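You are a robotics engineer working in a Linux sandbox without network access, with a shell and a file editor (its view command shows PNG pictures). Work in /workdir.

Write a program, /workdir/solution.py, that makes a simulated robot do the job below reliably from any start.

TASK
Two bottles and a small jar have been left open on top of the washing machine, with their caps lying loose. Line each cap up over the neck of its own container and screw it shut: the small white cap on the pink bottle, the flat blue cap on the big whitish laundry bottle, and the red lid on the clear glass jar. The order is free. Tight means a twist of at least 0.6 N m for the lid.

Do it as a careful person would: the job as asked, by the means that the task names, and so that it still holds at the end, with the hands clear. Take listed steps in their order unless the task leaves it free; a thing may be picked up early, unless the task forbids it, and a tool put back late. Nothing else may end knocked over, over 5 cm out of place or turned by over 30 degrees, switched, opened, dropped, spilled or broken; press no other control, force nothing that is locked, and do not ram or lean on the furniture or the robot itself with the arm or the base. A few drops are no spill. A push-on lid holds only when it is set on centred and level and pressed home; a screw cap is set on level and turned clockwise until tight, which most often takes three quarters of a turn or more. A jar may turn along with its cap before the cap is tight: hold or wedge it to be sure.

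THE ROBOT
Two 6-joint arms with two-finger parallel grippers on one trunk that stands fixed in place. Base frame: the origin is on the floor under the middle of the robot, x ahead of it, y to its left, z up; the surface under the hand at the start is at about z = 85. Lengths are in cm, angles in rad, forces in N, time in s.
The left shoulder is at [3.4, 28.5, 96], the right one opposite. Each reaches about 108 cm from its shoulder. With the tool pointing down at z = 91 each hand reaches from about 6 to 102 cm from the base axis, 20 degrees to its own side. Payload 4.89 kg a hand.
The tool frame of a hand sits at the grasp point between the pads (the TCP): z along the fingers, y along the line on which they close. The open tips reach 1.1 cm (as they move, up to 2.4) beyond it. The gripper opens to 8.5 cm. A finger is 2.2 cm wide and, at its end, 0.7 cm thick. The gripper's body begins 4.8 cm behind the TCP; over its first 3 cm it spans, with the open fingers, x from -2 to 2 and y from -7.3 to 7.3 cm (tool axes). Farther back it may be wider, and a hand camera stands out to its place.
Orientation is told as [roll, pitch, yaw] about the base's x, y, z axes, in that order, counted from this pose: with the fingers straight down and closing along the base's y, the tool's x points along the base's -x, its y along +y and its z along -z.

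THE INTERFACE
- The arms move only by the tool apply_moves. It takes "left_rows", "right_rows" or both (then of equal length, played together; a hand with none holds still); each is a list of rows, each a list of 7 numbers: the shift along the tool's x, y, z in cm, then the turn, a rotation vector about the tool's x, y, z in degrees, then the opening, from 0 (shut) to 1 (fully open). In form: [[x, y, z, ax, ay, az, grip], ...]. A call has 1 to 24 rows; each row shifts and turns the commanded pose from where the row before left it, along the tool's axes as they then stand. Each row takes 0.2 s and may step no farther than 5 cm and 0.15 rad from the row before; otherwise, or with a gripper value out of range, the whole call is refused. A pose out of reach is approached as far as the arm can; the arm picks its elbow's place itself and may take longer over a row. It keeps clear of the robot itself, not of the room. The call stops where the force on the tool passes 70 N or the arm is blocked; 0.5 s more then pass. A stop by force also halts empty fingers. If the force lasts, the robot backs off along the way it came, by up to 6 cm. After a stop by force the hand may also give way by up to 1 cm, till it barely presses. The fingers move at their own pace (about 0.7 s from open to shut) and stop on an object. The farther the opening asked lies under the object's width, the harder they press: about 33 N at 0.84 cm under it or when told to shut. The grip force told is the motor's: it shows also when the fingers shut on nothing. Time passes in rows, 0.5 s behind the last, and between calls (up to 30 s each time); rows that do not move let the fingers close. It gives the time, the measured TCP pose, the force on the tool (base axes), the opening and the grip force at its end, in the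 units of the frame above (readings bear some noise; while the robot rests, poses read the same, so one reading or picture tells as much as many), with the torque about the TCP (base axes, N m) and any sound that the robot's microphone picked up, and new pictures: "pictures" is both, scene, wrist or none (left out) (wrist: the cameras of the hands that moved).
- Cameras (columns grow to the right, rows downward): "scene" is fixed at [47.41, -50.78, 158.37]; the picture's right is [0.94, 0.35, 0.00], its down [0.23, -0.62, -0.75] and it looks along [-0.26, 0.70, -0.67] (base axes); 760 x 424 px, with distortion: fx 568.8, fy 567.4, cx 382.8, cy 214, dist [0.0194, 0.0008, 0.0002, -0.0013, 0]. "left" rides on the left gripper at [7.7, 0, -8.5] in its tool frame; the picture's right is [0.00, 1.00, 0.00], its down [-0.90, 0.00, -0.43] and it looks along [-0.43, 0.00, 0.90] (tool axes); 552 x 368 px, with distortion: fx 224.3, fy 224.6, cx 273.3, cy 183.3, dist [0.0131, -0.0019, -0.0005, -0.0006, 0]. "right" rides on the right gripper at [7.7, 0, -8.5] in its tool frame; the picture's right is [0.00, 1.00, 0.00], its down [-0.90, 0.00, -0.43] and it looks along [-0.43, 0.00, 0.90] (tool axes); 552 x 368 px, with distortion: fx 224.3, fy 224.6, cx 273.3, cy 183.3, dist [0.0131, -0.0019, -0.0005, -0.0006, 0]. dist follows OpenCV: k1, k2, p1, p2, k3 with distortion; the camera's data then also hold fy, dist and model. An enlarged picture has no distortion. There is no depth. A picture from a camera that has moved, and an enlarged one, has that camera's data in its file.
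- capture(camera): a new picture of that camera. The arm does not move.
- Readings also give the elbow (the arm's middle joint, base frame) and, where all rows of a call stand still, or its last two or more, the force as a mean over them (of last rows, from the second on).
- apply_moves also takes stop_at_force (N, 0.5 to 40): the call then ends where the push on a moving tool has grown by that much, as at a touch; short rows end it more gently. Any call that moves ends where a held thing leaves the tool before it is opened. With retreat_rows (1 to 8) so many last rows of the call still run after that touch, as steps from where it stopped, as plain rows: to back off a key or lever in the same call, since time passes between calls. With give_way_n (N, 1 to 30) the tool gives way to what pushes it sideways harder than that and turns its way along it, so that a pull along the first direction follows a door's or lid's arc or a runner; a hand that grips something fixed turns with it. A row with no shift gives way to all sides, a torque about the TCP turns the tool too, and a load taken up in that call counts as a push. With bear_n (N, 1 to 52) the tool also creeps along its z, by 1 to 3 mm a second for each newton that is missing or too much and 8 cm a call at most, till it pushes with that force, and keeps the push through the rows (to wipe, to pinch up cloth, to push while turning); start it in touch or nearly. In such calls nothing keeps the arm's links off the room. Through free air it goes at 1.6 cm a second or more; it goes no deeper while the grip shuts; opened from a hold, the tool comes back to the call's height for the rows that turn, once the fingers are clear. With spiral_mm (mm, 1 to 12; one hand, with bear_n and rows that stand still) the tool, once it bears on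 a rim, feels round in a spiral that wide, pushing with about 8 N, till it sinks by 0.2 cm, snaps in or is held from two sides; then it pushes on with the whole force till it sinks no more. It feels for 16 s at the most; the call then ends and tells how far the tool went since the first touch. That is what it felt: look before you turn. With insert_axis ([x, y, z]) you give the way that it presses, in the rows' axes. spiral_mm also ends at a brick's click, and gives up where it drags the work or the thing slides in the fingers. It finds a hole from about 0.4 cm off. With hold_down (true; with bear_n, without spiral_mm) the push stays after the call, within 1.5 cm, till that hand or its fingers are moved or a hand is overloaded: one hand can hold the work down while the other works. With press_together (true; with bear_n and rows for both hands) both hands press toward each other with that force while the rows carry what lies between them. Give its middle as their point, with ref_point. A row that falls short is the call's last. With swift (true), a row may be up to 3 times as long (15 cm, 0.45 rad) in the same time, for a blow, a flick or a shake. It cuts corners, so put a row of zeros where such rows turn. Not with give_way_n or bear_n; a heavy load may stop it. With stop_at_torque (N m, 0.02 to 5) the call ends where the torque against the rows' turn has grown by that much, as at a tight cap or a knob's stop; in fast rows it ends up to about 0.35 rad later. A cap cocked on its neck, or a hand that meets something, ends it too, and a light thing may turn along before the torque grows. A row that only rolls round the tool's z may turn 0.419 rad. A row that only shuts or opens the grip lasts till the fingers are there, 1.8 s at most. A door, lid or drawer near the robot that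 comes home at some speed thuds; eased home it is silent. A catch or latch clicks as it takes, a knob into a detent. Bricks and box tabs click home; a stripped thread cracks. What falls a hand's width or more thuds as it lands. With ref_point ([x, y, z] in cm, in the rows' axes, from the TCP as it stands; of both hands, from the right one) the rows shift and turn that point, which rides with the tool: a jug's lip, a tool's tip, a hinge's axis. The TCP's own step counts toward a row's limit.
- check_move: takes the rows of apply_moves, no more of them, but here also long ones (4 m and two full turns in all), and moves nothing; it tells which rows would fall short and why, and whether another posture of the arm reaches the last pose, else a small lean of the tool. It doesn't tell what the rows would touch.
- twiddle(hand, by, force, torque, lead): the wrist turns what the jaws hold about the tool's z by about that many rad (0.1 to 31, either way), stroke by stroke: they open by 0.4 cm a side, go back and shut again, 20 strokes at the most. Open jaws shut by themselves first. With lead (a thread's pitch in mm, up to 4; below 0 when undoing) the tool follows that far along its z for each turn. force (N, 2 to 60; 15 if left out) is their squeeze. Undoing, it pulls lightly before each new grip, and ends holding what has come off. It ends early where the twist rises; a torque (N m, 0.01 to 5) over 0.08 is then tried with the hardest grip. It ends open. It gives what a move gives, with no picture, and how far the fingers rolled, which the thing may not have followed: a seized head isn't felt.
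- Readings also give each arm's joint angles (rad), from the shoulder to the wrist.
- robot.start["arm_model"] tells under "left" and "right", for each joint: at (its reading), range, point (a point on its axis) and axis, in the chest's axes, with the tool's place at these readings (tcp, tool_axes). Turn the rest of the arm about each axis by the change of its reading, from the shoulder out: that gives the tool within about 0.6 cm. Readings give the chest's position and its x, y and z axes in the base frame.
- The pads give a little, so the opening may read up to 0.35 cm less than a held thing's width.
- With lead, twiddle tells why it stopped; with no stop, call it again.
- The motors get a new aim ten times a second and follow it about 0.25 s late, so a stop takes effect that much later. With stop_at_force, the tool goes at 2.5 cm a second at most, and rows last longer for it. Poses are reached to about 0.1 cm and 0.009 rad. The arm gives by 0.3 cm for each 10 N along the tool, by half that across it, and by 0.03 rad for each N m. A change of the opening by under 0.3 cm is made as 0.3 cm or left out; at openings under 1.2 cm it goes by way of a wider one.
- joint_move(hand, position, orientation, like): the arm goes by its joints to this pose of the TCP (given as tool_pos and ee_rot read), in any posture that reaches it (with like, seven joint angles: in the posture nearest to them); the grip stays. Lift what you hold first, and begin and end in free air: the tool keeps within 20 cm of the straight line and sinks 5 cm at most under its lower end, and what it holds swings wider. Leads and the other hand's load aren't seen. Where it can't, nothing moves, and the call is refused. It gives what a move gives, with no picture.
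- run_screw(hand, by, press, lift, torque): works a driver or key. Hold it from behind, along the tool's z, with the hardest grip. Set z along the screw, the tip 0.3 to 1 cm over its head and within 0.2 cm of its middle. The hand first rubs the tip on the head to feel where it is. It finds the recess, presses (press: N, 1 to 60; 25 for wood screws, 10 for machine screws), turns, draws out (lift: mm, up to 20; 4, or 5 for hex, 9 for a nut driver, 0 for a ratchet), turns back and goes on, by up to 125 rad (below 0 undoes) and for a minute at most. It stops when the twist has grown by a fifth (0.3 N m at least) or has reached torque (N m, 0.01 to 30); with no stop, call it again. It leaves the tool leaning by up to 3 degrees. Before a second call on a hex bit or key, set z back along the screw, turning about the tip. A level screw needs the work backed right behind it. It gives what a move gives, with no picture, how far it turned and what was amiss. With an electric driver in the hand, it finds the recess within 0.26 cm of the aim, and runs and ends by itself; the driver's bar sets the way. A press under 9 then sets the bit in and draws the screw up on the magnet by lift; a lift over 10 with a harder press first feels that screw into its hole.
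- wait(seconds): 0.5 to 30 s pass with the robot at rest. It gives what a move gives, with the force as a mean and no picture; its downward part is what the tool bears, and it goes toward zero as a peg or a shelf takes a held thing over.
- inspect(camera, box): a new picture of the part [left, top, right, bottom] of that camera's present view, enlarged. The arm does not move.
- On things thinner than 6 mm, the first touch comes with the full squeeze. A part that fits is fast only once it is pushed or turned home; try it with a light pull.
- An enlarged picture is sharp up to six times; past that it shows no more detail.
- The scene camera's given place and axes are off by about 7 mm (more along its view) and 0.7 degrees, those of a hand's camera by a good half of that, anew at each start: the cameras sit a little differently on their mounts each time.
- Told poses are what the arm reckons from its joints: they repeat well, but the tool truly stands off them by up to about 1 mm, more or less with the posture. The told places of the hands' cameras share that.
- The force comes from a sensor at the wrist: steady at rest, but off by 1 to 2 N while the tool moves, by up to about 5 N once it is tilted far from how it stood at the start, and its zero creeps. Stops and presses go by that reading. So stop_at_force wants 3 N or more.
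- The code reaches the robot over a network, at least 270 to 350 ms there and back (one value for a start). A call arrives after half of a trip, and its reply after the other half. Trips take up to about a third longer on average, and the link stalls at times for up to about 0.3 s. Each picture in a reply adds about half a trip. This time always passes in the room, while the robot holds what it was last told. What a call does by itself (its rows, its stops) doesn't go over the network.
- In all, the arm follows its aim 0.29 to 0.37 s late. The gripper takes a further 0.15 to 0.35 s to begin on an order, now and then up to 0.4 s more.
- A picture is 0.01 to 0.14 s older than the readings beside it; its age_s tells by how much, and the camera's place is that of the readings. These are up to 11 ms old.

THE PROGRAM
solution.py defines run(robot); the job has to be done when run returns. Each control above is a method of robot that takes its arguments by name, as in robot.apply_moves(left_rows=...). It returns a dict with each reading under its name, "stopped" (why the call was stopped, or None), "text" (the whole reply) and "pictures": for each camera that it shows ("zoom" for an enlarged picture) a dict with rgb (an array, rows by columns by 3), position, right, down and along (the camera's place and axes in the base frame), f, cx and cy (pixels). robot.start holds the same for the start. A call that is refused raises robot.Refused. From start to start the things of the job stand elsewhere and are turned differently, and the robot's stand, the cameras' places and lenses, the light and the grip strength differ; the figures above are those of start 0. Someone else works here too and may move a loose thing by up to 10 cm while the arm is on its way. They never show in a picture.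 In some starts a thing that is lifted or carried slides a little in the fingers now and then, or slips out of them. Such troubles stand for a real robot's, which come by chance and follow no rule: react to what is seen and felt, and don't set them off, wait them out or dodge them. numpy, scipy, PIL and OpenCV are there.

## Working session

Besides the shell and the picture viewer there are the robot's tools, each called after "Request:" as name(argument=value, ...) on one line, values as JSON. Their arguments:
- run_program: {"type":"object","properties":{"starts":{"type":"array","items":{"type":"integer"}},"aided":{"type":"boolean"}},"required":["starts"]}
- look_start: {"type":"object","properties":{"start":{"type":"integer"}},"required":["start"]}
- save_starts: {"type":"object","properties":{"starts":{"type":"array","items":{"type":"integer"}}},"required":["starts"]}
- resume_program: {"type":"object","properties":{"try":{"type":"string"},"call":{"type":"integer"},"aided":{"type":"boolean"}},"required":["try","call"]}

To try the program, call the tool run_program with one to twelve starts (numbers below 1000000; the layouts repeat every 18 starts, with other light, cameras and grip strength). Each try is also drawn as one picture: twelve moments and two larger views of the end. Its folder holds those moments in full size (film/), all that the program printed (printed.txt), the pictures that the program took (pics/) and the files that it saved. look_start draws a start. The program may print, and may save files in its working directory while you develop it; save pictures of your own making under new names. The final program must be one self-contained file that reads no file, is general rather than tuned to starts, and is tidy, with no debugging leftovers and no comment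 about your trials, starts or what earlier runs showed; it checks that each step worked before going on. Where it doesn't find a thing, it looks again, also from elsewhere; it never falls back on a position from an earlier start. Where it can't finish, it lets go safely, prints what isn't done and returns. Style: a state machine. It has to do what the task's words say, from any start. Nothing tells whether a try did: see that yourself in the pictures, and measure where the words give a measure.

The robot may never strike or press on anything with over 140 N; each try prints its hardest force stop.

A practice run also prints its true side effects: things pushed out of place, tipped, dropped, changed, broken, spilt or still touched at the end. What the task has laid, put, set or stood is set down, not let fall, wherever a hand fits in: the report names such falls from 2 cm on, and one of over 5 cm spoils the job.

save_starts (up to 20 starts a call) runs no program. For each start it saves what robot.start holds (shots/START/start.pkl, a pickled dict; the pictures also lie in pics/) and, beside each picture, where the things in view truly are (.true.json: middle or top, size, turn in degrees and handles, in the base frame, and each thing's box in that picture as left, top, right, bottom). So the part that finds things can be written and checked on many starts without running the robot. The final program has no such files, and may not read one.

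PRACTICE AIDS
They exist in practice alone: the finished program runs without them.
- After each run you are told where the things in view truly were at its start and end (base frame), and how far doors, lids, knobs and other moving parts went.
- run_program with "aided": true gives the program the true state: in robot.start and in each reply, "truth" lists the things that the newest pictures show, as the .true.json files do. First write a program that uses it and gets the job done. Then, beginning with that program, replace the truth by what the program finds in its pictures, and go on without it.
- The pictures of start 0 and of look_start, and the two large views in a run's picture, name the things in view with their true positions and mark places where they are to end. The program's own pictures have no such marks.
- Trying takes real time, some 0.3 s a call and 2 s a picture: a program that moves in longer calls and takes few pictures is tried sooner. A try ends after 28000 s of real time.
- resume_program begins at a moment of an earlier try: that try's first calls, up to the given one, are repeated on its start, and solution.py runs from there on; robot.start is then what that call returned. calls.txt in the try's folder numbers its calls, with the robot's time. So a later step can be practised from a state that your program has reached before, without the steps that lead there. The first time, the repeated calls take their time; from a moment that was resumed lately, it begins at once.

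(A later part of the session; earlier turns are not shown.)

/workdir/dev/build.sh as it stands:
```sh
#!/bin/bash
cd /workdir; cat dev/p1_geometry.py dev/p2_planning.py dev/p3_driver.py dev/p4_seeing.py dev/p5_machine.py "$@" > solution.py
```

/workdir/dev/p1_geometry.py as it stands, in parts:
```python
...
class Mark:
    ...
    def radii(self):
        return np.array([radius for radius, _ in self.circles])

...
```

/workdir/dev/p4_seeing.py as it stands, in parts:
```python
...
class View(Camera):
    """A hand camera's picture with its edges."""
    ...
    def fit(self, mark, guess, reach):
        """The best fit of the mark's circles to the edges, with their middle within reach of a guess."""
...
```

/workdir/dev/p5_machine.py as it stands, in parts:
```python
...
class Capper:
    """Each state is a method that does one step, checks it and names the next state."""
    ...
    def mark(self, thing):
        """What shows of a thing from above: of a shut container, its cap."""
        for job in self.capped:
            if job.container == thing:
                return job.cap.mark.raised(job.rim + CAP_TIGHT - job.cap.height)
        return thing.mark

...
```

```bash
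cd /workdir/dev && cat p5_machine.py; cat fake.py; cat dbg.py
```

```text
# ----------------------------------------------------------- the state machine

# Poses to look over the top from, as (hand, TCP, azimuth, dip); each hand waits at its first.
LOOKOUTS = (
    ("right", (28, -26, 124), 35, 70),
    ("left", (28, 36, 124), -30, 70),
    ("left", (42, 22, 128), -85, 78),
    ("left", (42, 2, 126), 80, 80),
    ("right", (42, -2, 128), 85, 78),
    ("right", (42, 16, 126), -80, 80),
    ("right", (40, 8, 126), 0, 74),
    ("left", (40, 10, 122), 0, 90),
    ("left", (46, 0, 116), -20, 62),
    ("right", (46, 20, 116), 20, 62),
)
CALIBRATION_LOOKOUTS = 6

# Until it has been seen, the room is taken to be tight and the whole top to be full of things.
TIGHT_ROOM = Room(np.array([23.0, -23.0]))
FULL_TOP = {Thing("anything", ((40.0, 22.0),), None): np.array([66.0, 10.0])}

SNUG_TWIST = 0.25    # a cap is run down quickly until it resists by this much
TIGHT_TWIST = 0.78   # and is then turned slowly until it resists by this much
LEAST_TWIST = 0.62   # enough where the fingers slip before that
MOST_TROUBLES = 12
MOST_SHIFTS = 8


class State(Enum):
    SURVEY = auto()
    CHOOSE = auto()
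    HOLD = auto()
    CARRY = auto()
    FETCH = auto()
    SET_ON = auto()
    RUN_DOWN = auto()
    TIGHTEN = auto()
    LET_GO = auto()
    RECOVER = auto()
    DONE = auto()


class Capper:
    """Each state is a method that does one step, checks it and names the next state."""

    def __init__(self, robot):
        self.driver = Driver(robot)
        self.eyes = Eyes(self.driver)
        self.room = None
        self.places = {}       # where the things on the top stand
        self.capped = set()    # jobs whose cap sits on its neck
        self.tight = set()
        self.moves = []        # (thing, place) for what is to be put back, the last first
        self.ways_out = {}     # for a hand in close quarters: the opening and the pose to leave by
        self.failed = set()
        self.troubles = self.shifts = 0
        self.plan = None
        self.cap_depth = 0.0   # of the held cap's top under the TCP
        self.turned = 0.0      # degrees, since the cap was set on

    def run(self):
        state = State.SURVEY
        while state is not State.DONE:
            try:
                state = getattr(self, state.name.lower())()
            except (Trouble, self.driver.robot.Refused) as trouble:
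                print(f"{state.name.lower()}: {trouble}")
                self.troubles += 1
                state = State.RECOVER if self.troubles <= MOST_TROUBLES + 2 else State.DONE
        for job in JOBS:
            if job not in self.tight:
                print(f"Not done: the {job.cap.name} is not screwed tight on the {job.container.name}.")
        for thing, _ in self.moves:
            print(f"Not done: the {thing.name} is not back in its place.")

    # ---- helpers

    def planner(self):
        return Planner(self.driver.arms, self.room or TIGHT_ROOM, self.places or FULL_TOP, frozenset(self.failed))

    def mark(self, thing):
        """What shows of a thing from above: of a shut container, its cap."""
        for job in self.capped:
            if job.container == thing:
                return job.cap.mark.raised(job.rim + CAP_TIGHT - job.cap.height)
        return thing.mark

    def travel(self, hand, position, axes, cap=None):
        driver = self.driver
        if driver.miss(hand, position, axes) < 0.5:
            return
        load = [np.array([(0, 0, self.cap_depth + cap.height / 2, 0.9)]) + np.pad((cap.radius - 0.8) * ring(8), ((0, 0), (0, 1)))] if cap else []
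        route = self.planner().route(hand, driver.joints(hand), driver.arms[hand].inverse(position, axes),
                                     driver.width(hand), load, driver.body(OTHER[hand]))
        if route is None:
            raise Trouble(f"there is no free way for the {hand} hand")
        driver.along(hand, route)

    def go_to_lookout(self, hand, position, azimuth, dip):
        self.travel(hand, np.array(position, float), attitude(azimuth, dip))
        self.driver.grip(hand, OPEN)

    def park(self, hand):
        self.go_to_lookout(*next(lookout for lookout in LOOKOUTS if lookout[0] == hand))

    def release(self, hand):
        """Opens a hand that is in close quarters and backs it out."""
        if hand in self.ways_out:
            opening, position, axes = self.ways_out[hand]
            self.driver.grip(hand, opening)
            self.driver.move(hand, position, axes, step=1.2)
            del self.ways_out[hand]

    def sight(self, hand, thing, farthest=34.0):
        """Where a hand's camera sees a thing near its known place; None if it does not."""
        mark, xy = self.mark(thing), self.places[thing]
        sighting = self.eyes.faces(hand, at_height(xy, mark.height), farthest) and self.eyes.find(hand, mark, xy)
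        return sighting.xy if sighting else None

    def locate(self, thing, leeway=1.0):
        """Measures the place of the thing that is held or about to be; the free hand moves to see it."""
        driver, hold, hand = self.driver, self.plan.hold, self.plan.turner
        planner = self.planner()
        holder = joined(driver.body(hold.hand), *(planner.body(hold.hand, hold.position(xy), hold.axes, OPEN)
                                                  for xy in (self.places[thing], self.plan.spot)))

        def sightings():
            yield self.sight(hold.hand, thing)
            yield self.sight(hand, thing)
            for pose in planner.viewpoints(hand, driver.joints(hand), thing, self.mark(thing), holder)[:4:3]:
                self.travel(hand, *pose)
                yield self.sight(hand, thing, farthest=60.0)

        xy = next((xy for xy in sightings() if xy is not None), None)
        if xy is None or apart(xy, self.places[thing]) > leeway:
            raise Trouble(f"the {thing.name} is not where it was")
        self.places[thing] = xy

    def take_to(self, spot):
        """Moves the held thing to a spot, just clear of the top, and lets it stand there by itself."""
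        driver, hold = self.driver, self.plan.hold
        start = driver.position(hold.hand)
        end = start + np.append(spot - self.places[hold.thing], 0.0)
        try:
            driver.move(hold.hand, start + CARRY_HEIGHT * UP, hold.axes, step=0.2)
            driver.move(hold.hand, end + CARRY_HEIGHT * UP, hold.axes, step=0.9)
        finally:
            end = np.append(driver.position(hold.hand)[:2], start[2])
            self.places[hold.thing] = self.places[hold.thing] + (end - start)[:2]
            self.ways_out[hold.hand] = hold.opening, end - STAND_OFF * hold.axes[:, 2], hold.axes
            driver.line(hold.hand, end, hold.axes, step=0.2)
        if not driver.holds(hold.hand, hold.thing):
            raise Trouble(f"the {hold.thing.name} slipped out of the fingers")
        driver.grip(hold.hand, hold.opening)

    def stroke(self, step, twist):
        """Grips the cap afresh and turns it clockwise; tells whether it resisted by this twist."""
        driver, job, hand = self.driver, self.plan.job, self.plan.turner
        first, last = self.plan.stroke
        top = max(job.rim + CAP_SEATED - self.turned / 900, job.rim + CAP_TIGHT)
        position, axes = at_height(self.places[job.container], grip_height(job.cap, top)), attitude(first)
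        driver.grip(hand, 2 * job.cap.radius + FINGER_PLAY)
        driver.along(hand, [driver.joints(hand), driver.arms[hand].inverse(position, axes)])
        driver.settle(hand, position, axes)
        driver.clasp(hand, job.cap)
        before = driver.joints(hand)[5]
        rows = [(0, 0, 0, 0, 0, step)] * min(24, int((first - last) / step))
        stopped = driver.send(hand, rows, bear_n=8, stop_at_torque=twist)
        self.turned += np.degrees(abs(driver.joints(hand)[5] - before))
        self.ways_out[hand] = 2 * job.cap.radius + FINGER_PLAY, position + HOVER * UP, driver.axes(hand)
        if stopped and "torque" not in stopped:
            raise Trouble(f"the {job.cap.name} could not be turned ({stopped})")
        if not driver.holds(self.plan.hold.hand, job.container):
            raise Trouble(f"the {job.container.name} is no longer held")
        return bool(stopped)

    # ---- the states

    def survey(self):
        """Looks from one lookout after another until each thing's place is confirmed."""
        if self.troubles > MOST_TROUBLES:
            return State.DONE
        things = [DOSING_CUP, *(job.container for job in JOBS), *(job.cap for job in JOBS if job not in self.capped)]
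        known, self.places = self.places, {}
        views, groups = [], {thing: [] for thing in things}
        found = {}
        try:
            for hand, *lookout in LOOKOUTS:
                self.park(OTHER[hand])
                self.go_to_lookout(hand, *lookout)
                views.append(self.eyes.overview(hand))
                calibrating = self.room is None and len(views) <= CALIBRATION_LOOKOUTS
                for thing in things:
                    if thing not in found or calibrating and thing != DOSING_CUP:
                        group = self.search(hand, thing, views, groups[thing], known.get(thing))
                        if group:
                            found[thing] = group
                if calibrating and len(views) == CALIBRATION_LOOKOUTS:
                    self.eyes.calibrate(list(found.values()))
                    for view in views:
                        view.correct(self.eyes.errors[view.hand])
                    self.room = find_room(views)
                if self.room and len(found) == len(things):
                    break
            for hand in HANDS:
                self.park(hand)
        finally:
            self.places = known
        self.places = {thing: np.median([sighting.xy for sighting in group], axis=0) for thing, group in found.items()}
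        for thing in things:
            if thing not in found:
                print(f"The {thing.name} is not to be seen.")
        return State.CHOOSE

    def search(self, hand, thing, views, sightings, known):
        """Looks closely at a thing's likely places; gives the sightings that confirm one, if any do."""
        mark = self.mark(thing)
        guesses = [sighting.xy for sighting in sightings[-1:]] + ([] if known is None else [known])
        for peak in likely_places(views, mark):
            if all(apart(peak, guess) > 2.0 for guess in guesses):
                guesses.append(peak)
        for guess in guesses[:3]:
            sighting = self.eyes.faces(hand, at_height(guess, mark.height), 75.0) and self.eyes.find(hand, mark, guess, 2.5)
            if sighting:
                sightings.append(sighting)
                group = [other for other in sightings if apart(other.xy, sighting.xy) < 2.0]
                if len({other.camera.told_position.tobytes() for other in group}) > 1 or known is not None and apart(known, sighting.xy) < 0.8:
                    return group
        return None

    def choose(self):
        """Plans to shut a container; else to make room for that; else to put something back."""
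        planner = self.planner()
        jobs = [job for job in JOBS if job not in self.tight and job.container in self.places
                and (job in self.capped or job.cap in self.places)]
        self.moves = [(thing, xy) for thing, xy in self.moves if thing in self.places]
        self.plan = next(filter(None, map(planner.capping, jobs)), None)
        if not self.plan and self.shifts < MOST_SHIFTS:
            self.plan = next(filter(None, map(planner.make_room, jobs)), None)
            self.shifts += bool(self.plan)
        self.putting_back = not self.plan
        for move in list(self.moves) if not self.plan else ():
            thing, xy = move
            if apart(self.places[thing], xy) < 2.0:
                self.moves = [other for other in self.moves if other is not move]
                continue
            spots = xy + np.vstack([(0, 0), *(distance * ring(8)[:, :2] for distance in (0.8, 1.6))])
            self.plan = planner.shift(thing, spots[planner.free_way(thing, spots)])
            if self.plan:
                break
        return State.HOLD if self.plan else State.DONE

    def hold(self):
        """Takes hold of the plan's thing from the side."""
        driver, hold = self.driver, self.plan.hold
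        self.failed.add(hold)
        self.travel(hold.hand, hold.position(self.places[hold.thing], STAND_OFF), hold.axes)
        driver.grip(hold.hand, hold.opening)
        self.locate(hold.thing)
        xy = self.places[hold.thing]
        driver.settle(hold.hand, hold.position(xy, STAND_OFF), hold.axes)
        self.ways_out[hold.hand] = hold.opening, hold.position(xy, STAND_OFF), hold.axes
        driver.move(hold.hand, hold.position(xy), hold.axes, step=0.5, stop_at_force=12)
        driver.clasp(hold.hand, hold.thing)
        self.failed.discard(hold)
        return State.CARRY

    def carry(self):
        """Moves the held thing to the plan's spot, if it is to stand elsewhere."""
        plan, thing = self.plan, self.plan.hold.thing
        self.origin = self.places[thing]
        if apart(plan.spot, self.origin) > 1.5:
            if not self.putting_back:
                self.moves.insert(0, (thing, self.origin))
            self.take_to(plan.spot)
        if not plan.job:
            return State.LET_GO
        self.driver.clasp(plan.hold.hand, thing)
        self.locate(thing, leeway=1.3)
        return State.SET_ON if plan.job in self.capped else State.FETCH

    def fetch(self):
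        """Picks the loose cap up from above."""
        driver, cap, hand = self.driver, self.plan.job.cap, self.plan.turner
        yaws = self.planner().pick_yaws(cap, hand, driver.body(OTHER[hand]), margin=WORK_MARGIN / 2)
        if not yaws:
            raise Trouble(f"there is no room to pick the {cap.name} up")
        axes, height = attitude(yaws[0]), grip_height(cap, cap.height)
        driver.grip(hand, 2 * cap.radius + PICK_PLAY)
        self.travel(hand, at_height(self.places[cap], height + HOVER), axes)
        xy = self.sight(hand, cap)
        if xy is None or apart(xy, self.places[cap]) > 1.0:
            raise Trouble(f"the {cap.name} is not where it was")
        self.places[cap] = xy
        driver.settle(hand, at_height(xy, height + HOVER), axes)
        self.ways_out[hand] = driver.opening[hand], at_height(xy, height + HOVER), axes
        driver.move(hand, at_height(xy, height), axes, step=0.5, stop_at_force=8)
        driver.clasp(hand, cap)
        self.cap_depth = driver.position(hand)[2] - TOP_Z - cap.height
        del self.places[cap]
        _, *pose = self.ways_out.pop(hand)
        driver.move(hand, *pose, step=1.0)
        return State.SET_ON

    def set_on(self):
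        """Lines the cap up over its neck and sets it on."""
        driver, job, hand = self.driver, self.plan.job, self.plan.turner
        cap, axes, xy = job.cap, attitude(self.plan.stroke[0]), self.places[job.container]
        seat = TOP_Z + job.rim + CAP_SEATED + self.cap_depth
        hover = at_height(xy, grip_height(cap, job.rim + CAP_SEATED) + HOVER)
        if job in self.capped:
            driver.grip(hand, 2 * cap.radius + FINGER_PLAY)
            self.travel(hand, hover, axes)
            driver.settle(hand, hover, axes)
            self.ways_out[hand] = 2 * cap.radius + FINGER_PLAY, hover, axes
            return State.RUN_DOWN
        self.travel(hand, hover, axes, cap)
        position = driver.position(hand)
        view = self.eyes.close_up(hand, position - 2.6 * UP, span=3.8)
        held = view.find(cap.mark.raised(position[2] - self.cap_depth - TOP_Z - cap.height), position[:2], 1.2)
        neck = view.fit(job.container.mark, xy, 0.4)
        if not held:
            raise Trouble(f"the {cap.name} does not lie level in the fingers")
        if neck.cover > 0.2 and apart(neck.xy, xy) < 0.4:
            xy = self.places[job.container] = neck.xy
        target = np.append(position[:2] + xy - held.xy, seat)
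        driver.settle(hand, target + 1.6 * UP, axes)
        driver.line(hand, target - 0.5 * UP, axes, step=0.3, stop_at_force=4)
        if driver.position(hand)[2] > seat + 0.3:
            driver.send(hand, [np.zeros(6)] * 3, bear_n=10, spiral_mm=6)
        if driver.position(hand)[2] > seat + 0.5 or not driver.holds(hand, cap):
            driver.line(hand, hover, axes)
            raise Trouble(f"the {cap.name} did not go onto the neck")
        self.capped.add(job)
        self.turned = 0.0
        self.ways_out[hand] = 2 * cap.radius + FINGER_PLAY, hover, axes
        return State.RUN_DOWN

    def run_down(self):
        """Turns the cap, a stroke at a time, until it begins to resist."""
        if self.stroke(7.5, SNUG_TWIST):
            return State.TIGHTEN
        if self.turned > 1100:
            raise Trouble(f"the {self.plan.job.cap.name} turns without taking hold")
        return State.RUN_DOWN

    def tighten(self):
        """Turns the cap slowly until it is tight."""
        if self.stroke(3.0, TIGHT_TWIST) or self.driver.twist(self.plan.turner) >= LEAST_TWIST:
            self.tight.add(self.plan.job)
            return State.LET_GO
        if self.turned > 1100:
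            raise Trouble(f"the {self.plan.job.cap.name} does not get tight")
        return State.TIGHTEN

    def let_go(self):
        """Takes both hands away; a container that was moved to be shut is put back first."""
        plan, thing = self.plan, self.plan.hold.thing
        self.release(plan.turner)
        self.park(plan.turner)
        if plan.job and apart(self.places[thing], self.origin) > 2.0:
            self.take_to(self.origin)
        self.release(plan.hold.hand)
        self.park(plan.hold.hand)
        return State.SURVEY

    def recover(self):
        """Sets down what is held and takes the hands away, to look and plan afresh."""
        hands = (self.plan.turner, self.plan.hold.hand) if self.plan else HANDS
        for hand in hands:
            self.release(hand)
        for hand in hands:
            self.park(hand)
        return State.SURVEY


def run(robot):
    Capper(robot).run()
"""kinematic stand-in for the robot, to exercise planning and the state machine"""
import pickle,sys,json,time,glob,types
src=''.join(open(f'dev/{n}.py').read() for n in ('p1_geometry','p2_planning','p3_driver','p4_seeing','p5_machine'))
exec(src)
exec('NM='+open('dev/t2.py').read().split('NM=')[1].split("if __name__")[0])
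np.set_printoptions(precision=1,suppress=True,linewidth=200)
class Fake:
    class Refused(Exception): pass
    def __init__(s,st,P,corner):
        s.start={k:v for k,v in st.items()}; s.P=dict(P); s.room=Room(corner); s.t=0; s.calls=0; s.pics=0
        s.pos={h:np.array(st[h+'_tool_pos']) for h in HANDS}; s.R={h:Rotation.from_euler('xyz',st[h+'_ee_rot']).as_matrix()@FINGERS_DOWN for h in HANDS}
        s.w={h:8.5 for h in HANDS}; s.held={h:None for h in HANDS}; s.z={t:0. for t in P}; s.turn={}; s.on={}
        s.arms={h:Arm(h,st) for h in HANDS}; s.worst=(9,None); s.far={t:0 for t in P}
    def reply(s,stop=None):
        r={'stopped':stop,'time':s.t,'text':''}
        for h in HANDS:
            r[h+'_tool_pos']=s.pos[h].copy(); r[h+'_ee_rot']=Rotation.from_matrix(s.R[h]@FINGERS_DOWN).as_euler('xyz'); r[h+'_grip_width']=round(s.w[h],2); r[h+'_torque']=[0,0,0]; r[h+'_contact_force']=[0,0,0]
        return r
    def apply_moves(s,left_rows=None,right_rows=None,**o):
        h='left' if left_rows else 'right'; s.calls+=1; s.t+=0.9
        for row in left_rows or right_rows:
            s.t+=0.2; d=s.R[h]@row[:3]; assert np.linalg.norm(d)<=5
            assert np.linalg.norm(row[3:6])<=(24 if row[3]==row[4]==0 else 8.6),row
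            t=s.held[h]; job=next((j for j in JOBS if j.cap==t),None)
            if job and apart(s.P[t],s.P[job.container])<0.3 and s.z[t]+d[2]<job.rim+CAP_SEATED-t.height and 'stop_at_force' in o:
                s.on[t]=job; return s.reply('the force changed')
            s.pos[h]=s.pos[h]+d; s.R[h]=s.R[h]@Rotation.from_rotvec(row[3:6],degrees=True).as_matrix()
            if t: 
                s.P[t]=s.P[t]+d[:2]; s.z[t]+=d[2]
                for c,j in s.on.items():
                    if j.container==t: s.P[c]=s.P[t]
            if t in s.on and 'stop_at_torque' in o:
                s.turn[t]=s.turn.get(t,0)+row[5]
                if (s.turn[t]-250)*0.04>o['stop_at_torque']: return s.reply('the torque grew')
            if row[6]==0:
                if not t:
                    near=[q for q in s.P if apart(s.P[q],s.pos[h][:2])<2.0 and 0<s.pos[h][2]-TOP_Z-s.z[q]<q.height+1.5]
                    t=s.held[h]=max(near,key=lambda q:s.z[q]) if near else None
                s.w[h]=2*t.radius-.1 if t else 0
            else: s.held[h]=None; s.w[h]=row[6]*8.5
            j=s.arms[h].inverse(s.pos[h],s.R[h]); b=s.arms[h].spheres(j,s.w[h]); g=OTHER[h]
            skip=[q for q in s.P if apart(s.P[q],s.pos[h][:2])<9.5 and (s.z[q]>0.1 or q in s.skip()) or s.z[q]>0.1]
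            gap=min(Planner(s.arms,s.room,s.P).clearance(b,skip),gap_between(b,s.arms[g].spheres(s.arms[g].inverse(s.pos[g],s.R[g]),s.w[g]))+0.7)
            if not s.arms[h].allows(j): gap=min(gap,0.111)
            if gap<s.worst[0]: s.worst=(round(float(gap),2),s.where())
        return s.reply()
def trial(st,P,corner,verbose=False):
    F=Fake(st,P,corner); C=Capper(F); log=[]
    F.skip=lambda:[C.plan.hold.thing,C.plan.job and C.plan.job.cap] if C.plan else []
    F.where=lambda:C.cur
    E=C.eyes; rng=np.random.default_rng(1)
    def thing_of(mark):
        for t in F.P:
            if t.mark.circles[0][0]==mark.circles[0][0] and t.mark.least==mark.least and abs(t.mark.height+F.z[t]-mark.height)<1: return t
    def sighting(hand,mark,guess,reach):
        t=thing_of(mark)
        if t and apart(F.P[t],guess)<reach: return types.SimpleNamespace(xy=F.P[t]+rng.normal(0,.03,2),cover=1,scale=1,camera=types.SimpleNamespace(told_position=F.pos[hand].copy()))
    def close_up(hand,point,span=0):
        F.pics+=1; F.t+=.6; return types.SimpleNamespace(find=lambda *a:sighting(hand,*a),fit=lambda *a:sighting(hand,*a))
    def overview(hand):
        F.pics+=1; F.t+=.6
        return types.SimpleNamespace(hand=hand,correct=lambda e:0,seen=[t for t in F.P if E.faces(hand,at_height(F.P[t],t.mark.height+F.z[t]),99)])
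    E.close_up=close_up; E.overview=overview; E.calibrate=lambda g:log.append('cal'+''.join(str(len(x)) for x in g))
    g=globals(); g['find_room']=lambda v:Room(corner); g['likely_places']=lambda views,mark:[F.P[thing_of(mark)]] if any(thing_of(mark) in v.seen for v in views) else []
    for stt in State:
        n=stt.name.lower()
        if hasattr(C,n):
            def wrap(f=getattr(C,n),n=n):
                C.cur=n; r=f()
                if n=='choose' and C.plan: log.append(fmt(C.plan,C.places))
                return r
            setattr(C,n,wrap)
    t=time.time(); C.run()
    return f"{len(C.tight)} t={F.t:.0f} calls={F.calls} pics={F.pics} worst={F.worst} off={max(apart(F.P[q],P[q]) for q in (JAR,PINK_BOTTLE,LAUNDRY_BOTTLE)):.1f} cpu={time.time()-t:.0f}"+(' '+' | '.join(log) if verbose or len(C.tight)<3 else ' '+log[0]+' n=%d'%(len(log)-1))
def random_layout(seed):
    rng=np.random.default_rng(seed); off=np.array([rng.choice([0,0,0,5]),rng.choice([-5,0,5])]); c=np.array([26,-18])+off
    while True:
        x=rng.uniform(30,48.5); y=rng.uniform(-6,5)
        P={DOSING_CUP:np.array([70.,-8])+off,RED_LID:np.array([max(x-1,c[0]+3),y-10]),WHITE_CAP:np.array([max(x,c[0]+4),y+3]),BLUE_CAP:np.array([max(x,c[0]+4),y+18])}
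        P[LAUNDRY_BOTTLE]=rng.uniform([46,-13],[61,5]); P[JAR]=rng.uniform([43,-1],[65,21]); P[PINK_BOTTLE]=rng.uniform([43,8],[65,32])
        if seed%2:
            t=list(P)[rng.integers(1,7)]; P[t]=P[t]+rng.uniform(4,10)*ring(36)[rng.integers(36),:2]
        if all(apart(P[a],P[b])>a.radius+b.radius+(2 if min(a.height,b.height)<2 else 3) for a in P for b in P if a!=b) and all(Room(c).on_top(P[a],2) for a in P): return P,c
if __name__=='__main__':
    for s in map(int,[a for a in sys.argv[1:] if a!='v']):
        st=pickle.load(open(f'shots/{s%18}/start.pkl','rb'))
        P,c=layout(s) if s<18 else random_layout(s)
        print(s,trial(st,P,c,'v' in sys.argv),flush=True)

import pickle
NM={'polish remover bottle':'pink bottle','laundry liquid bottle':'laundry bottle','blend jar':'jar'}
def things(r):
    out={}
    for t in r.get('truth') or []:
        if t['name']=='lid':
            out[min({'white cap':3.2,'blue cap':4.4,'red lid':5.4}.items(),key=lambda kv:abs(kv[1]-max(t['size'])))[0]]=t
        elif t['name'] in NM: out[NM[t['name']]]=t
        elif t['name']=='hand towel' and t['centre'][0]>30: out['towel']=t
    return out
def show(r,names):
    T=things(r)
    return ' | '.join(f"{n[:4]} {T[n]['centre']} yaw {T[n]['yaw']} tilt {T[n]['tilt']}" for n in names if n in T)
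def rd(r,h):
    L=[l for l in r['text'].split('\n') if not l.startswith(('left_','right_','time','chest')) and 'joints allow' not in l and 'stopped in row' not in l]
    return f"t={r['time']} {h[0]} p={r[h+'_tool_pos']} yaw={np.degrees(r[h+'_ee_rot'][2]):.1f} F={r[h+'_contact_force']} T={r[h+'_torque']} w={r[h+'_grip_width']} g={r[h+'_gripper_force']}"+(f" STOP {r['stopped'][:60]}" if r['stopped'] else '')+(f' {L}' if L else '')
class Lab:
    def __init__(s,robot):
        s.robot=robot; s.d=Driver(robot); T=things(robot.start)
        off=np.array(T.pop('towel')['centre'][:2])-[61.5,58.3] if 'towel' in T else np.zeros(2)
        s.P={n:np.array(t['centre'][:2]) for n,t in T.items()}; s.P['dosing cup']=np.array([70,-8])+off
        s.pl=Planner(s.d.arms,Room(np.array([26,-18])+off),s.P)
    def travel(s,h,p,R):
        d=s.d; r=s.pl.route(h,d.joints(h),d.arms[h].inverse(np.array(p,float),R),d.width(h),(),d.body(OTHER[h]))
        if r is None: raise Trouble('no route')
        d.along(h,r)
    def park(s,h):
        sg=1 if h=='left' else -1
        s.travel(h,[36,36*sg,122],attitude(0))
    def log(s,tag,h,names=()):
        print(tag,rd(s.d.reading,h),show(s.robot.capture(camera='scene'),names) if names else '')
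    def hold(s,hold):
        d=s.d; h=hold.hand; xy=s.P[hold.job.container]
        d.grip(h,hold.opening); s.travel(h,hold.position(xy,STAND_OFF),hold.axes)
        d.line(h,hold.position(xy),hold.axes,step=1.0); s.log('at hold',h)
        d.grip(h,0); s.log('held',h,[hold.job.container])
    def carry(s,hold,spot):
        d=s.d; h=hold.hand; n=hold.job.container
        d.line(h,d.position(h)+CARRY_HEIGHT*UP,step=.2); s.log('lifted',h,[n])
        d.line(h,hold.position(spot)+CARRY_HEIGHT*UP,hold.axes,step=1.0); s.log('carried',h,[n])
        d.line(h,hold.position(spot),hold.axes,step=.2); s.log('down',h,[n]); s.P[n]=spot
    def pick(s,job,h):
        d=s.d; yaw=s.pl.pick_yaws(job,h,d.body(OTHER[h]))[0]; p=at_height(s.P[job.cap],grip_height(job,job.cap_height))
        d.grip(h,2*job.cap_radius+2); s.travel(h,p+4*UP,attitude(yaw)); d.line(h,p,attitude(yaw),step=1); d.grip(h,0)
        d.line(h,p+4*UP); s.log('picked',h,[job.cap]); del s.P[job.cap]
    def release(s,hold):
        d=s.d; h=hold.hand
        d.grip(h,hold.opening); s.log('released',h); d.line(h,hold.position(s.P[hold.job.container],STAND_OFF),hold.axes); s.log('backed',h,[hold.job.container,hold.job.cap])
```

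```bash
cd /workdir && cat > dev/log.py <<'EOF'


# ---- debugging wrapper
import time as _time
_NM={'polish remover bottle':'pink','laundry liquid bottle':'laun','blend jar':'jar'}
def _things(r):
    out={}
    for t in r.get('truth') or []:
        if t['name']=='lid':
            out[min({'white':3.2,'blue':4.4,'red':5.4}.items(),key=lambda kv:abs(kv[1]-max(t['size'])))[0]]=t
        elif t['name'] in _NM: out[_NM[t['name']]]=t
    return out
class _Spy:
    def __init__(s,robot):
        s._r=robot; s.start=robot.start; s.Refused=robot.Refused; s.f=open('log.txt','w'); s.n=0; s.last={}; s.t=0
    def say(s,*a):
        print(*a,file=s.f,flush=True)
    def __getattr__(s,name):
        fn=getattr(s._r,name)
        def call(**k):
            s.n+=1
            r=fn(**k)
            opt={a:b for a,b in k.items() if not a.endswith('_rows')}
            if name=='apply_moves' or 'time' in r and name not in('inspect','capture'):
                h='left' if 'left_rows' in k or k.get('hand')=='left' else 'right'; s.t=r['time']
                L=[l for l in r['text'].split('\n') if not l.startswith(('left_','right_','time','chest')) and 'joints allow' not in l and 'stopped in row' not in l]
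                s.say(f"  #{s.n} t={r['time']} {h[0]} n={len(k.get(h+'_rows',[]))} {opt or ''} p={r[h+'_tool_pos']} yaw={np.degrees(r[h+'_ee_rot'][2]):.0f} F={r[h+'_contact_force']} T={r[h+'_torque']} w={r[h+'_grip_width']}"+(f" STOP {r['stopped'][:70]}" if r['stopped'] else '')+(f' {L}' if L else ''))
            else: s.say(f"  #{s.n} {name} {opt}")
            for n,t in _things(r).items():
                c=np.array(t['centre'])
                if n not in s.last or np.abs(c-s.last[n]).max()>0.12:
                    s.say(f"     truth {n} {t['centre']} yaw {t['yaw']} tilt {t['tilt']}"); s.last[n]=c
            return r
        return call
def run(robot):
    spy=_Spy(robot); C=Capper(spy)
    for st in State:
        n=st.name.lower()
        if hasattr(C,n):
            def wrap(f=getattr(C,n),n=n):
                spy.say(n.upper()); t=_time.process_time()
                try: r=f()
                except Exception as e:
                    spy.say('  !!',repr(e)); raise
                if n=='choose' and C.plan:
                    p=C.plan; h=p.hold
                    msg=f"t={spy.t:.0f} #{spy.n} {'cap' if p.job else 'shift'} {h.thing.name[:5]} {h.hand[0]} az{h.azimuth:.0f} dip{h.dip}{'u' if h.camera_up else ''} {np.round(C.places[h.thing],1)}->{np.round(p.spot,1)} {[round(float(x)) for x in p.stroke]} cpu={_time.process_time()-t:.0f}"
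                    spy.say('  '+msg); print(msg)
                if n=='survey': spy.say('  ',{t.name[:5]:np.round(xy,2).tolist() for t,xy in C.places.items()},C.room and C.room.corner)
                if n in('run_down','tighten'): spy.say(f'   turned {C.turned:.0f}')
                return r
            setattr(C,n,wrap)
    fd=View.find
    def find(self,mark,guess,reach):
        s=self.fit(mark,guess,reach); r=fd(self,mark,guess,reach)
        spy.say(f"     find r={mark.radii[0]} h={mark.height:.2f} guess={np.round(guess,2)} -> {np.round(s.xy,2)} cover={s.cover:.2f} scale={s.scale:.3f} {'ok' if r else 'NO'}")
        return r
    View.find=find
    C.run()
    print('end t=%.0f calls=%d'%(spy.t,spy.n))
EOF
dev/build.sh dev/log.py; python3 -c "import ast;ast.parse(open('solution.py').read())"; nproc
```

```text
2
```

Request:
run_program(starts=[1,4,5], aided=true)

```text
start 1: the program ran to its end; ended at 1140 s after 701 calls; force stops 0; side effects: detergent/cap on the floor; detergent/cap was dropped, not set down; remover/cap was dropped, not set down; picture: runs/011_start1/film.png
truly, at the start (base frame, cm): polish remover bottle middle [64.0, 22.5, 92.4], turned 71.0 degrees; laundry liquid bottle middle [49.1, -5.4, 94.9], turned 18.0 degrees; blend jar middle [63.2, 9.5, 88.0], turned 126.0 degrees; hand towel middle [61.5, 58.3, 115.2], its own corners [[51.1, 57.0, 103.3], [72.0, 56.3, 104.3], [70.9, 60.2, 103.7], [50.6, 58.9, 104.8]], 8% lying open; wash powder box middle [67.9, 12.9, 140.5], turned -89.0 degrees; wash powder box middle [67.9, -5.6, 140.5], turned -89.0 degrees; stain soak bottle middle [66.7, -22.8, 139.7], turned -82.0 degrees; lid middle [38.0, 20.9, 85.8], turned -90.0 degrees; lid middle [37.0, -7.1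, 85.6], turned -90.0 degrees; lid middle [38.0, 5.9, 85.8], turned -90.0 degrees
truly, at the end (base frame, cm): polish remover bottle middle [47.0, 29.0, 92.4], turned 69.0 degrees; laundry liquid bottle middle [49.5, -5.1, 94.9], turned 25.0 degrees; blend jar middle [46.5, 13.1, 88.0], turned 126.0 degrees; lid middle [47.0, 29.0, 99.4], turned 41.0 degrees; washing machine soap drawer middle [33.7, 30.5, 77.0], slid to -0.0 (shut 0.0, open 20.0); hand towel middle [3.5, 58.3, 115.2], its own corners [[-7.7, 56.7, 104.1], [13.1, 56.9, 103.8], [13.8, 59.7, 104.1], [-6.1, 59.7, 103.9]], 8% lying open; washing machine program dial middle [24.6, 12.5, 77.6], turned to 0.0 degrees (shut 0.0, open 315.0); stain soak bottle middle [66.7, -22.8, 139.7], turned -82.0 degrees; hand towel middle [61.5, 58.3, 115.2], its own corners [[51.1, 57.0, 103.3], [72.0, 56.3, 104.3], [70.9, 60.2, 103.7], [50.6, 58.9, 104.8]], 8% lying open; lid middle [37.0, -7.1, 85.6], turned -90.0 degrees
truly, parts that move: tumble dryer water tank slides from 0 (shut) to 200 (open) mm: 0 at the start, 0 to 0 on the way, 0 at the end; washing machine program dial turns from 0 (shut) to 315 (open) degrees: 0 at the start, 0 to 0 on the way, 0 at the end; washing machine soap drawer slides from 0 (shut) to 200 (open) mm: 0 at the start, 0 to 0 on the way, -0 at the end; washing machine start button slides from 0 (shut) to 2 (open) mm: -0 at the start, -0 to -0 on the way, -0 at the end
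02] cpu=1
set_on: the blue cap does not lie level in the fingers
t=157 #116 cap laund r az-8 dip20 [49.2 -5.1]->[49.2 -5.1] [128, -202] cpu=2
set_on: the blue cap does not lie level in the fingers
The blue cap is not to be seen.
t=290 #190 cap pink  l az15 dip20 [63.9 22.7]->[47.  28.9] [218, -112] cpu=1
set_on: the right hand did not get to its place (stopped in row 18 (right hand): the held thing left the tool; the commanded pose is now the measured one)
recover: the left hand did not get to its place (stopped in row 10 (left hand): the arm was blocked; the commanded pose is now the measured one)
recover: the left hand did not get to its place (stopped in row 4 (left hand): the arm was blocked; the commanded pose is now the measured one)
The blue cap is not to be seen.
The white cap is not to be seen.
t=452 #289 shift jar l az-112 dip65 [62.9  9.8]->[53.6 13.2] [] cpu=2
The blue cap is not to be seen.
The white cap is not to be seen.
t=572 #376 cap jar r az128 dip24u [53.4 13.2]->[53.4 13.2] [-22, -82] cpu=1
hold: there is no free way for the right hand
The blue cap is not to be seen.
t=654 #441 cap pink  l az15 dip20 [46.9 28.9]->[46.9 28.9] [218, -112] cpu=1
set_on: the white cap did not go onto the neck
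recover: the left hand did not get to its place (stopped in row 10 (left hand): the arm was blocked; the commanded pose is now the measured one)
The blue cap is not to be seen.
t=824 #533 cap pink  l az15 dip20 [46.9 29. ]->[46.9 29. ] [218, -112] cpu=1
let_go: the left hand did not get to its place (stopped in row 10 (left hand): the arm was blocked; the commanded pose is now the measured one)
The blue cap is not to be seen.
t=1020 #636 shift jar l az-180 dip90 [53.4 13.3]->[46.4 13.3] [] cpu=2
The blue cap is not to be seen.
t=1123 #694 cap jar l az-150 dip24u [46.3 13.3]->[46.3 13.3] [60, 0] cpu=2
hold: the left hand did not get to its place (it fell short)
recover: the left hand did not get to its place (it fell short)
recover: the left hand did not get to its place (it fell short)
recover: the left hand did not get to its place (it fell short)
recover: the left hand did not get to its place (it fell short)
recover: the left hand did not get to its place (it fell short)
Not done: the blue cap is not screwed tight on the laundry bottle.
Not done: the red lid is not screwed tight on the jar.
Not done: the jar is not back in its place.
Not done: the jar is not back in its place.
Not done: the pink bottle is not back in its place.
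end t=1140 calls=701

start 4: the program ran to its end; ended at 292 s after 174 calls; force stops 0; side effects: none; picture: runs/011_start4/film.png
truly, at the start (base frame, cm): polish remover bottle middle [46.4, 22.4, 92.4], turned 28.0 degrees; laundry liquid bottle middle [60.3, -1.9, 94.9], turned 68.0 degrees; blend jar middle [59.9, 13.9, 88.0], turned -147.0 degrees; hand towel middle [61.5, 53.3, 115.2], its own corners [[51.1, 52.0, 103.3], [72.0, 51.3, 104.3], [70.9, 55.2, 103.7], [50.6, 53.9, 104.8]], 8% lying open; wash powder box middle [67.9, -10.6, 140.5], turned -89.0 degrees; stain soak bottle middle [66.7, -27.8, 139.7], turned -82.0 degrees; lid middle [46.3, -15.0, 85.6], turned -90.0 degrees; lid middle [47.3, -2.0, 85.8], turned -90.0 degrees; lid middle [47.3, 13.0, 85.8], turned -90.0 degrees
truly, at the end (base frame, cm): polish remover bottle middle [46.2, 22.4, 92.4], turned 21.0 degrees; laundry liquid bottle middle [60.3, -1.9, 94.9], turned 68.0 degrees; blend jar middle [59.9, 13.9, 88.0], turned -147.0 degrees; hand towel middle [3.5, 53.3, 115.2], its own corners [[-7.7, 51.7, 104.1], [13.1, 51.9, 103.8], [13.8, 54.7, 104.1], [-6.1, 54.7, 103.9]], 8% lying open; lid middle [46.2, 22.4, 99.3], turned -165.0 degrees; stain soak bottle middle [66.7, -27.8, 139.7], turned -82.0 degrees; hand towel middle [61.5, 53.3, 115.2], its own corners [[51.1, 52.0, 103.3], [72.0, 51.3, 104.3], [70.9, 55.2, 103.7], [50.6, 53.9, 104.8]], 8% lying open; lid middle [46.3, -15.0, 85.6], turned -90.0 degrees
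truly, parts that move: washing machine program dial turns from 0 (shut) to 315 (open) degrees: 0 at the start, 0 to 0 on the way, 0 at the end; washing machine soap drawer slides from 0 (shut) to 200 (open) mm: 0 at the start, 0 to 0 on the way, 0 at the end; washing machine power button slides from 0 (shut) to 2 (open) mm: -0 at the start, -0 to -0 on the way, -0 at the end; washing machine start button slides from 0 (shut) to 2 (open) mm: -0 at the start, -0 to -0 on the way, -0 at the end
t=85 #76 cap pink  l az8 dip20 [46.5 22.4]->[46.5 22.4] [210, -120] cpu=1
let_go: the left hand did not get to its place (stopped in row 17 (left hand): the arm was blocked; the commanded pose is now the measured one)
t=252 #153 shift laund l az-22 dip30 [53.1  6.4]->[51.9 -0.5] [] cpu=0
hold: the laundry bottle is not where it was
recover: the left hand did not get to its place (it fell short)
recover: the left hand did not get to its place (it fell short)
recover: the left hand did not get to its place (it fell short)
recover: the left hand did not get to its place (it fell short)
recover: the left hand did not get to its place (it fell short)
recover: the left hand did not get to its place (it fell short)
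recover: the left hand did not get to its place (it fell short)
recover: the left hand did not get to its place (it fell short)
recover: the left hand did not get to its place (it fell short)
recover: the left hand did not get to its place (it fell short)
recover: the left hand did not get to its place (it fell short)
recover: the left hand did not get to its place (it fell short)
recover: the left hand did not get to its place (it fell short)
Not done: the blue cap is not screwed tight on the laundry bottle.
Not done: the red lid is not screwed tight on the jar.
end t=292 calls=174

start 5: the program ran to its end; ended at 935 s after 535 calls; force stops 0; side effects: none; picture: runs/011_start5/film.png
truly, at the start (base frame, cm): polish remover bottle middle [63.1, 27.5, 92.4], turned -71.0 degrees; laundry liquid bottle middle [58.8, -5.0, 94.9], turned 111.0 degrees; blend jar middle [53.5, 8.1, 88.0], turned 92.0 degrees; fabric rinse bottle middle [67.4, 30.8, 141.2], turned -91.0 degrees; wash powder box middle [67.9, 12.9, 140.5], turned -89.0 degrees; wash powder box middle [67.9, -5.6, 140.5], turned -89.0 degrees; stain soak bottle middle [66.7, -22.8, 139.7], turned -82.0 degrees; lid middle [44.1, -10.0, 85.6], turned -90.0 degrees; stain soak bottle middle [66.9, -32.8, 139.7], turned -85.0 degrees; lid middle [45.1, 3.0, 85.8], turned -90.0 degrees; hand towel middle [61.5, 58.3, 115.2], its own corners [[51.1, 57.0, 103.3], [72.0, 56.3, 104.3], [70.9, 60.2, 103.7], [50.6, 58.9, 104.8]], 8% lying open; lid middle [45.1, 18.0, 85.8], turned -90.0 degrees
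truly, at the end (base frame, cm): polish remover bottle middle [63.1, 27.7, 92.4], turned -70.0 degrees; laundry liquid bottle middle [58.7, -5.0, 94.9], turned 112.0 degrees; blend jar middle [53.5, 8.1, 88.0], turned 89.0 degrees; hand towel middle [3.5, 58.3, 115.2], its own corners [[-7.7, 56.7, 104.1], [13.1, 56.9, 103.8], [13.8, 59.7, 104.1], [-6.1, 59.7, 103.9]], 8% lying open; hand towel middle [61.5, 58.3, 115.2], its own corners [[51.1, 57.0, 103.3], [72.0, 56.3, 104.3], [70.9, 60.2, 103.7], [50.6, 58.9, 104.8]], 8% lying open; stain soak bottle middle [66.7, -22.8, 139.7], turned -82.0 degrees; stain soak bottle middle [66.9, -32.8, 139.7], turned -85.0 degrees; lid middle [58.7, -5.0, 104.4], turned 143.0 degrees; fabric rinse bottle middle [67.4, 30.8, 141.2], turned -91.0 degrees; lid middle [63.1, 27.7, 99.3], turned 179.0 degrees; stain soak bottle middle [66.5, -43.6, 139.7], turned -79.0 degrees
truly, parts that move: washing machine program dial turns from 0 (shut) to 315 (open) degrees: 0 at the start, 0 to 0 on the way, 0 at the end; washing machine soap drawer slides from 0 (shut) to 200 (open) mm: 0 at the start, 0 to 0 on the way, 0 at the end; tumble dryer water tank slides from 0 (shut) to 200 (open) mm: 0 at the start, 0 to 0 on the way, 0 at the end; washing machine start button slides from 0 (shut) to 2 (open) mm: -0 at the start, -0 to -0 on the way, -0 at the end
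t=68 #68 cap laund l az-8 dip20 [58.6 -5. ]->[51.1 -2.2] [195, -135] cpu=0
fetch: the right hand did not get to its place (it fell short)
recover: the left hand did not get to its place (stopped in row 14 (left hand): the arm was blocked; the commanded pose is now the measured one)
t=142 #113 cap laund r az-8 dip20 [51.5 -2.2]->[51.5 -2.2] [135, -195] cpu=0
t=265 #175 cap jar l az-68 dip24u [53.4  8. ]->[55.7 10. ] [142, 98] cpu=1
hold: the left hand did not get to its place (stopped in row 12 (left hand): the arm was blocked; the commanded pose is now the measured one)
t=285 #192 cap jar l az-75 dip24u [53.5  8.1]->[45.9 10.9] [135, 75] cpu=1
t=442 #274 shift white l az-22 dip60 [45.  3.]->[41.  25.6] [] cpu=0
t=490 #303 shift jar l az-105 dip65 [53.4  8.2]->[35.4  8.2] [] cpu=4
hold: the jar is not where it was
t=518 #319 shift jar l az-98 dip65 [53.4  8. ]->[35.4  8. ] [] cpu=4
hold: the jar is not where it was
t=544 #334 shift jar l az-90 dip65 [53.4  8.1]->[35.4  8.1] [] cpu=4
hold: the jar is not where it was
t=568 #347 shift jar l az-82 dip65 [53.4  8. ]->[35.4  8. ] [] cpu=4
hold: the jar is not where it was
t=593 #361 shift jar l az-75 dip65 [53.4  7.9]->[35.4  7.9] [] cpu=4
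hold: the jar is not where it was
t=618 #375 shift jar l az-68 dip65 [53.4  7.9]->[35.4  7.9] [] cpu=4
hold: the jar is not where it was
t=643 #390 shift jar l az-60 dip65 [53.4  8.2]->[35.4  8.2] [] cpu=4
hold: the jar is not where it was
t=667 #403 shift white l az-22 dip60 [41.1 25.3]->[45.   3.1] [] cpu=1
t=713 #428 shift laund l az-112 dip30u [51.6 -2.3]->[58.7 -4.8] [] cpu=0
t=775 #460 cap pink  l az15 dip20 [63.1 27.5]->[45.1 27.5] [218, -112] cpu=1
end t=935 calls=535
```

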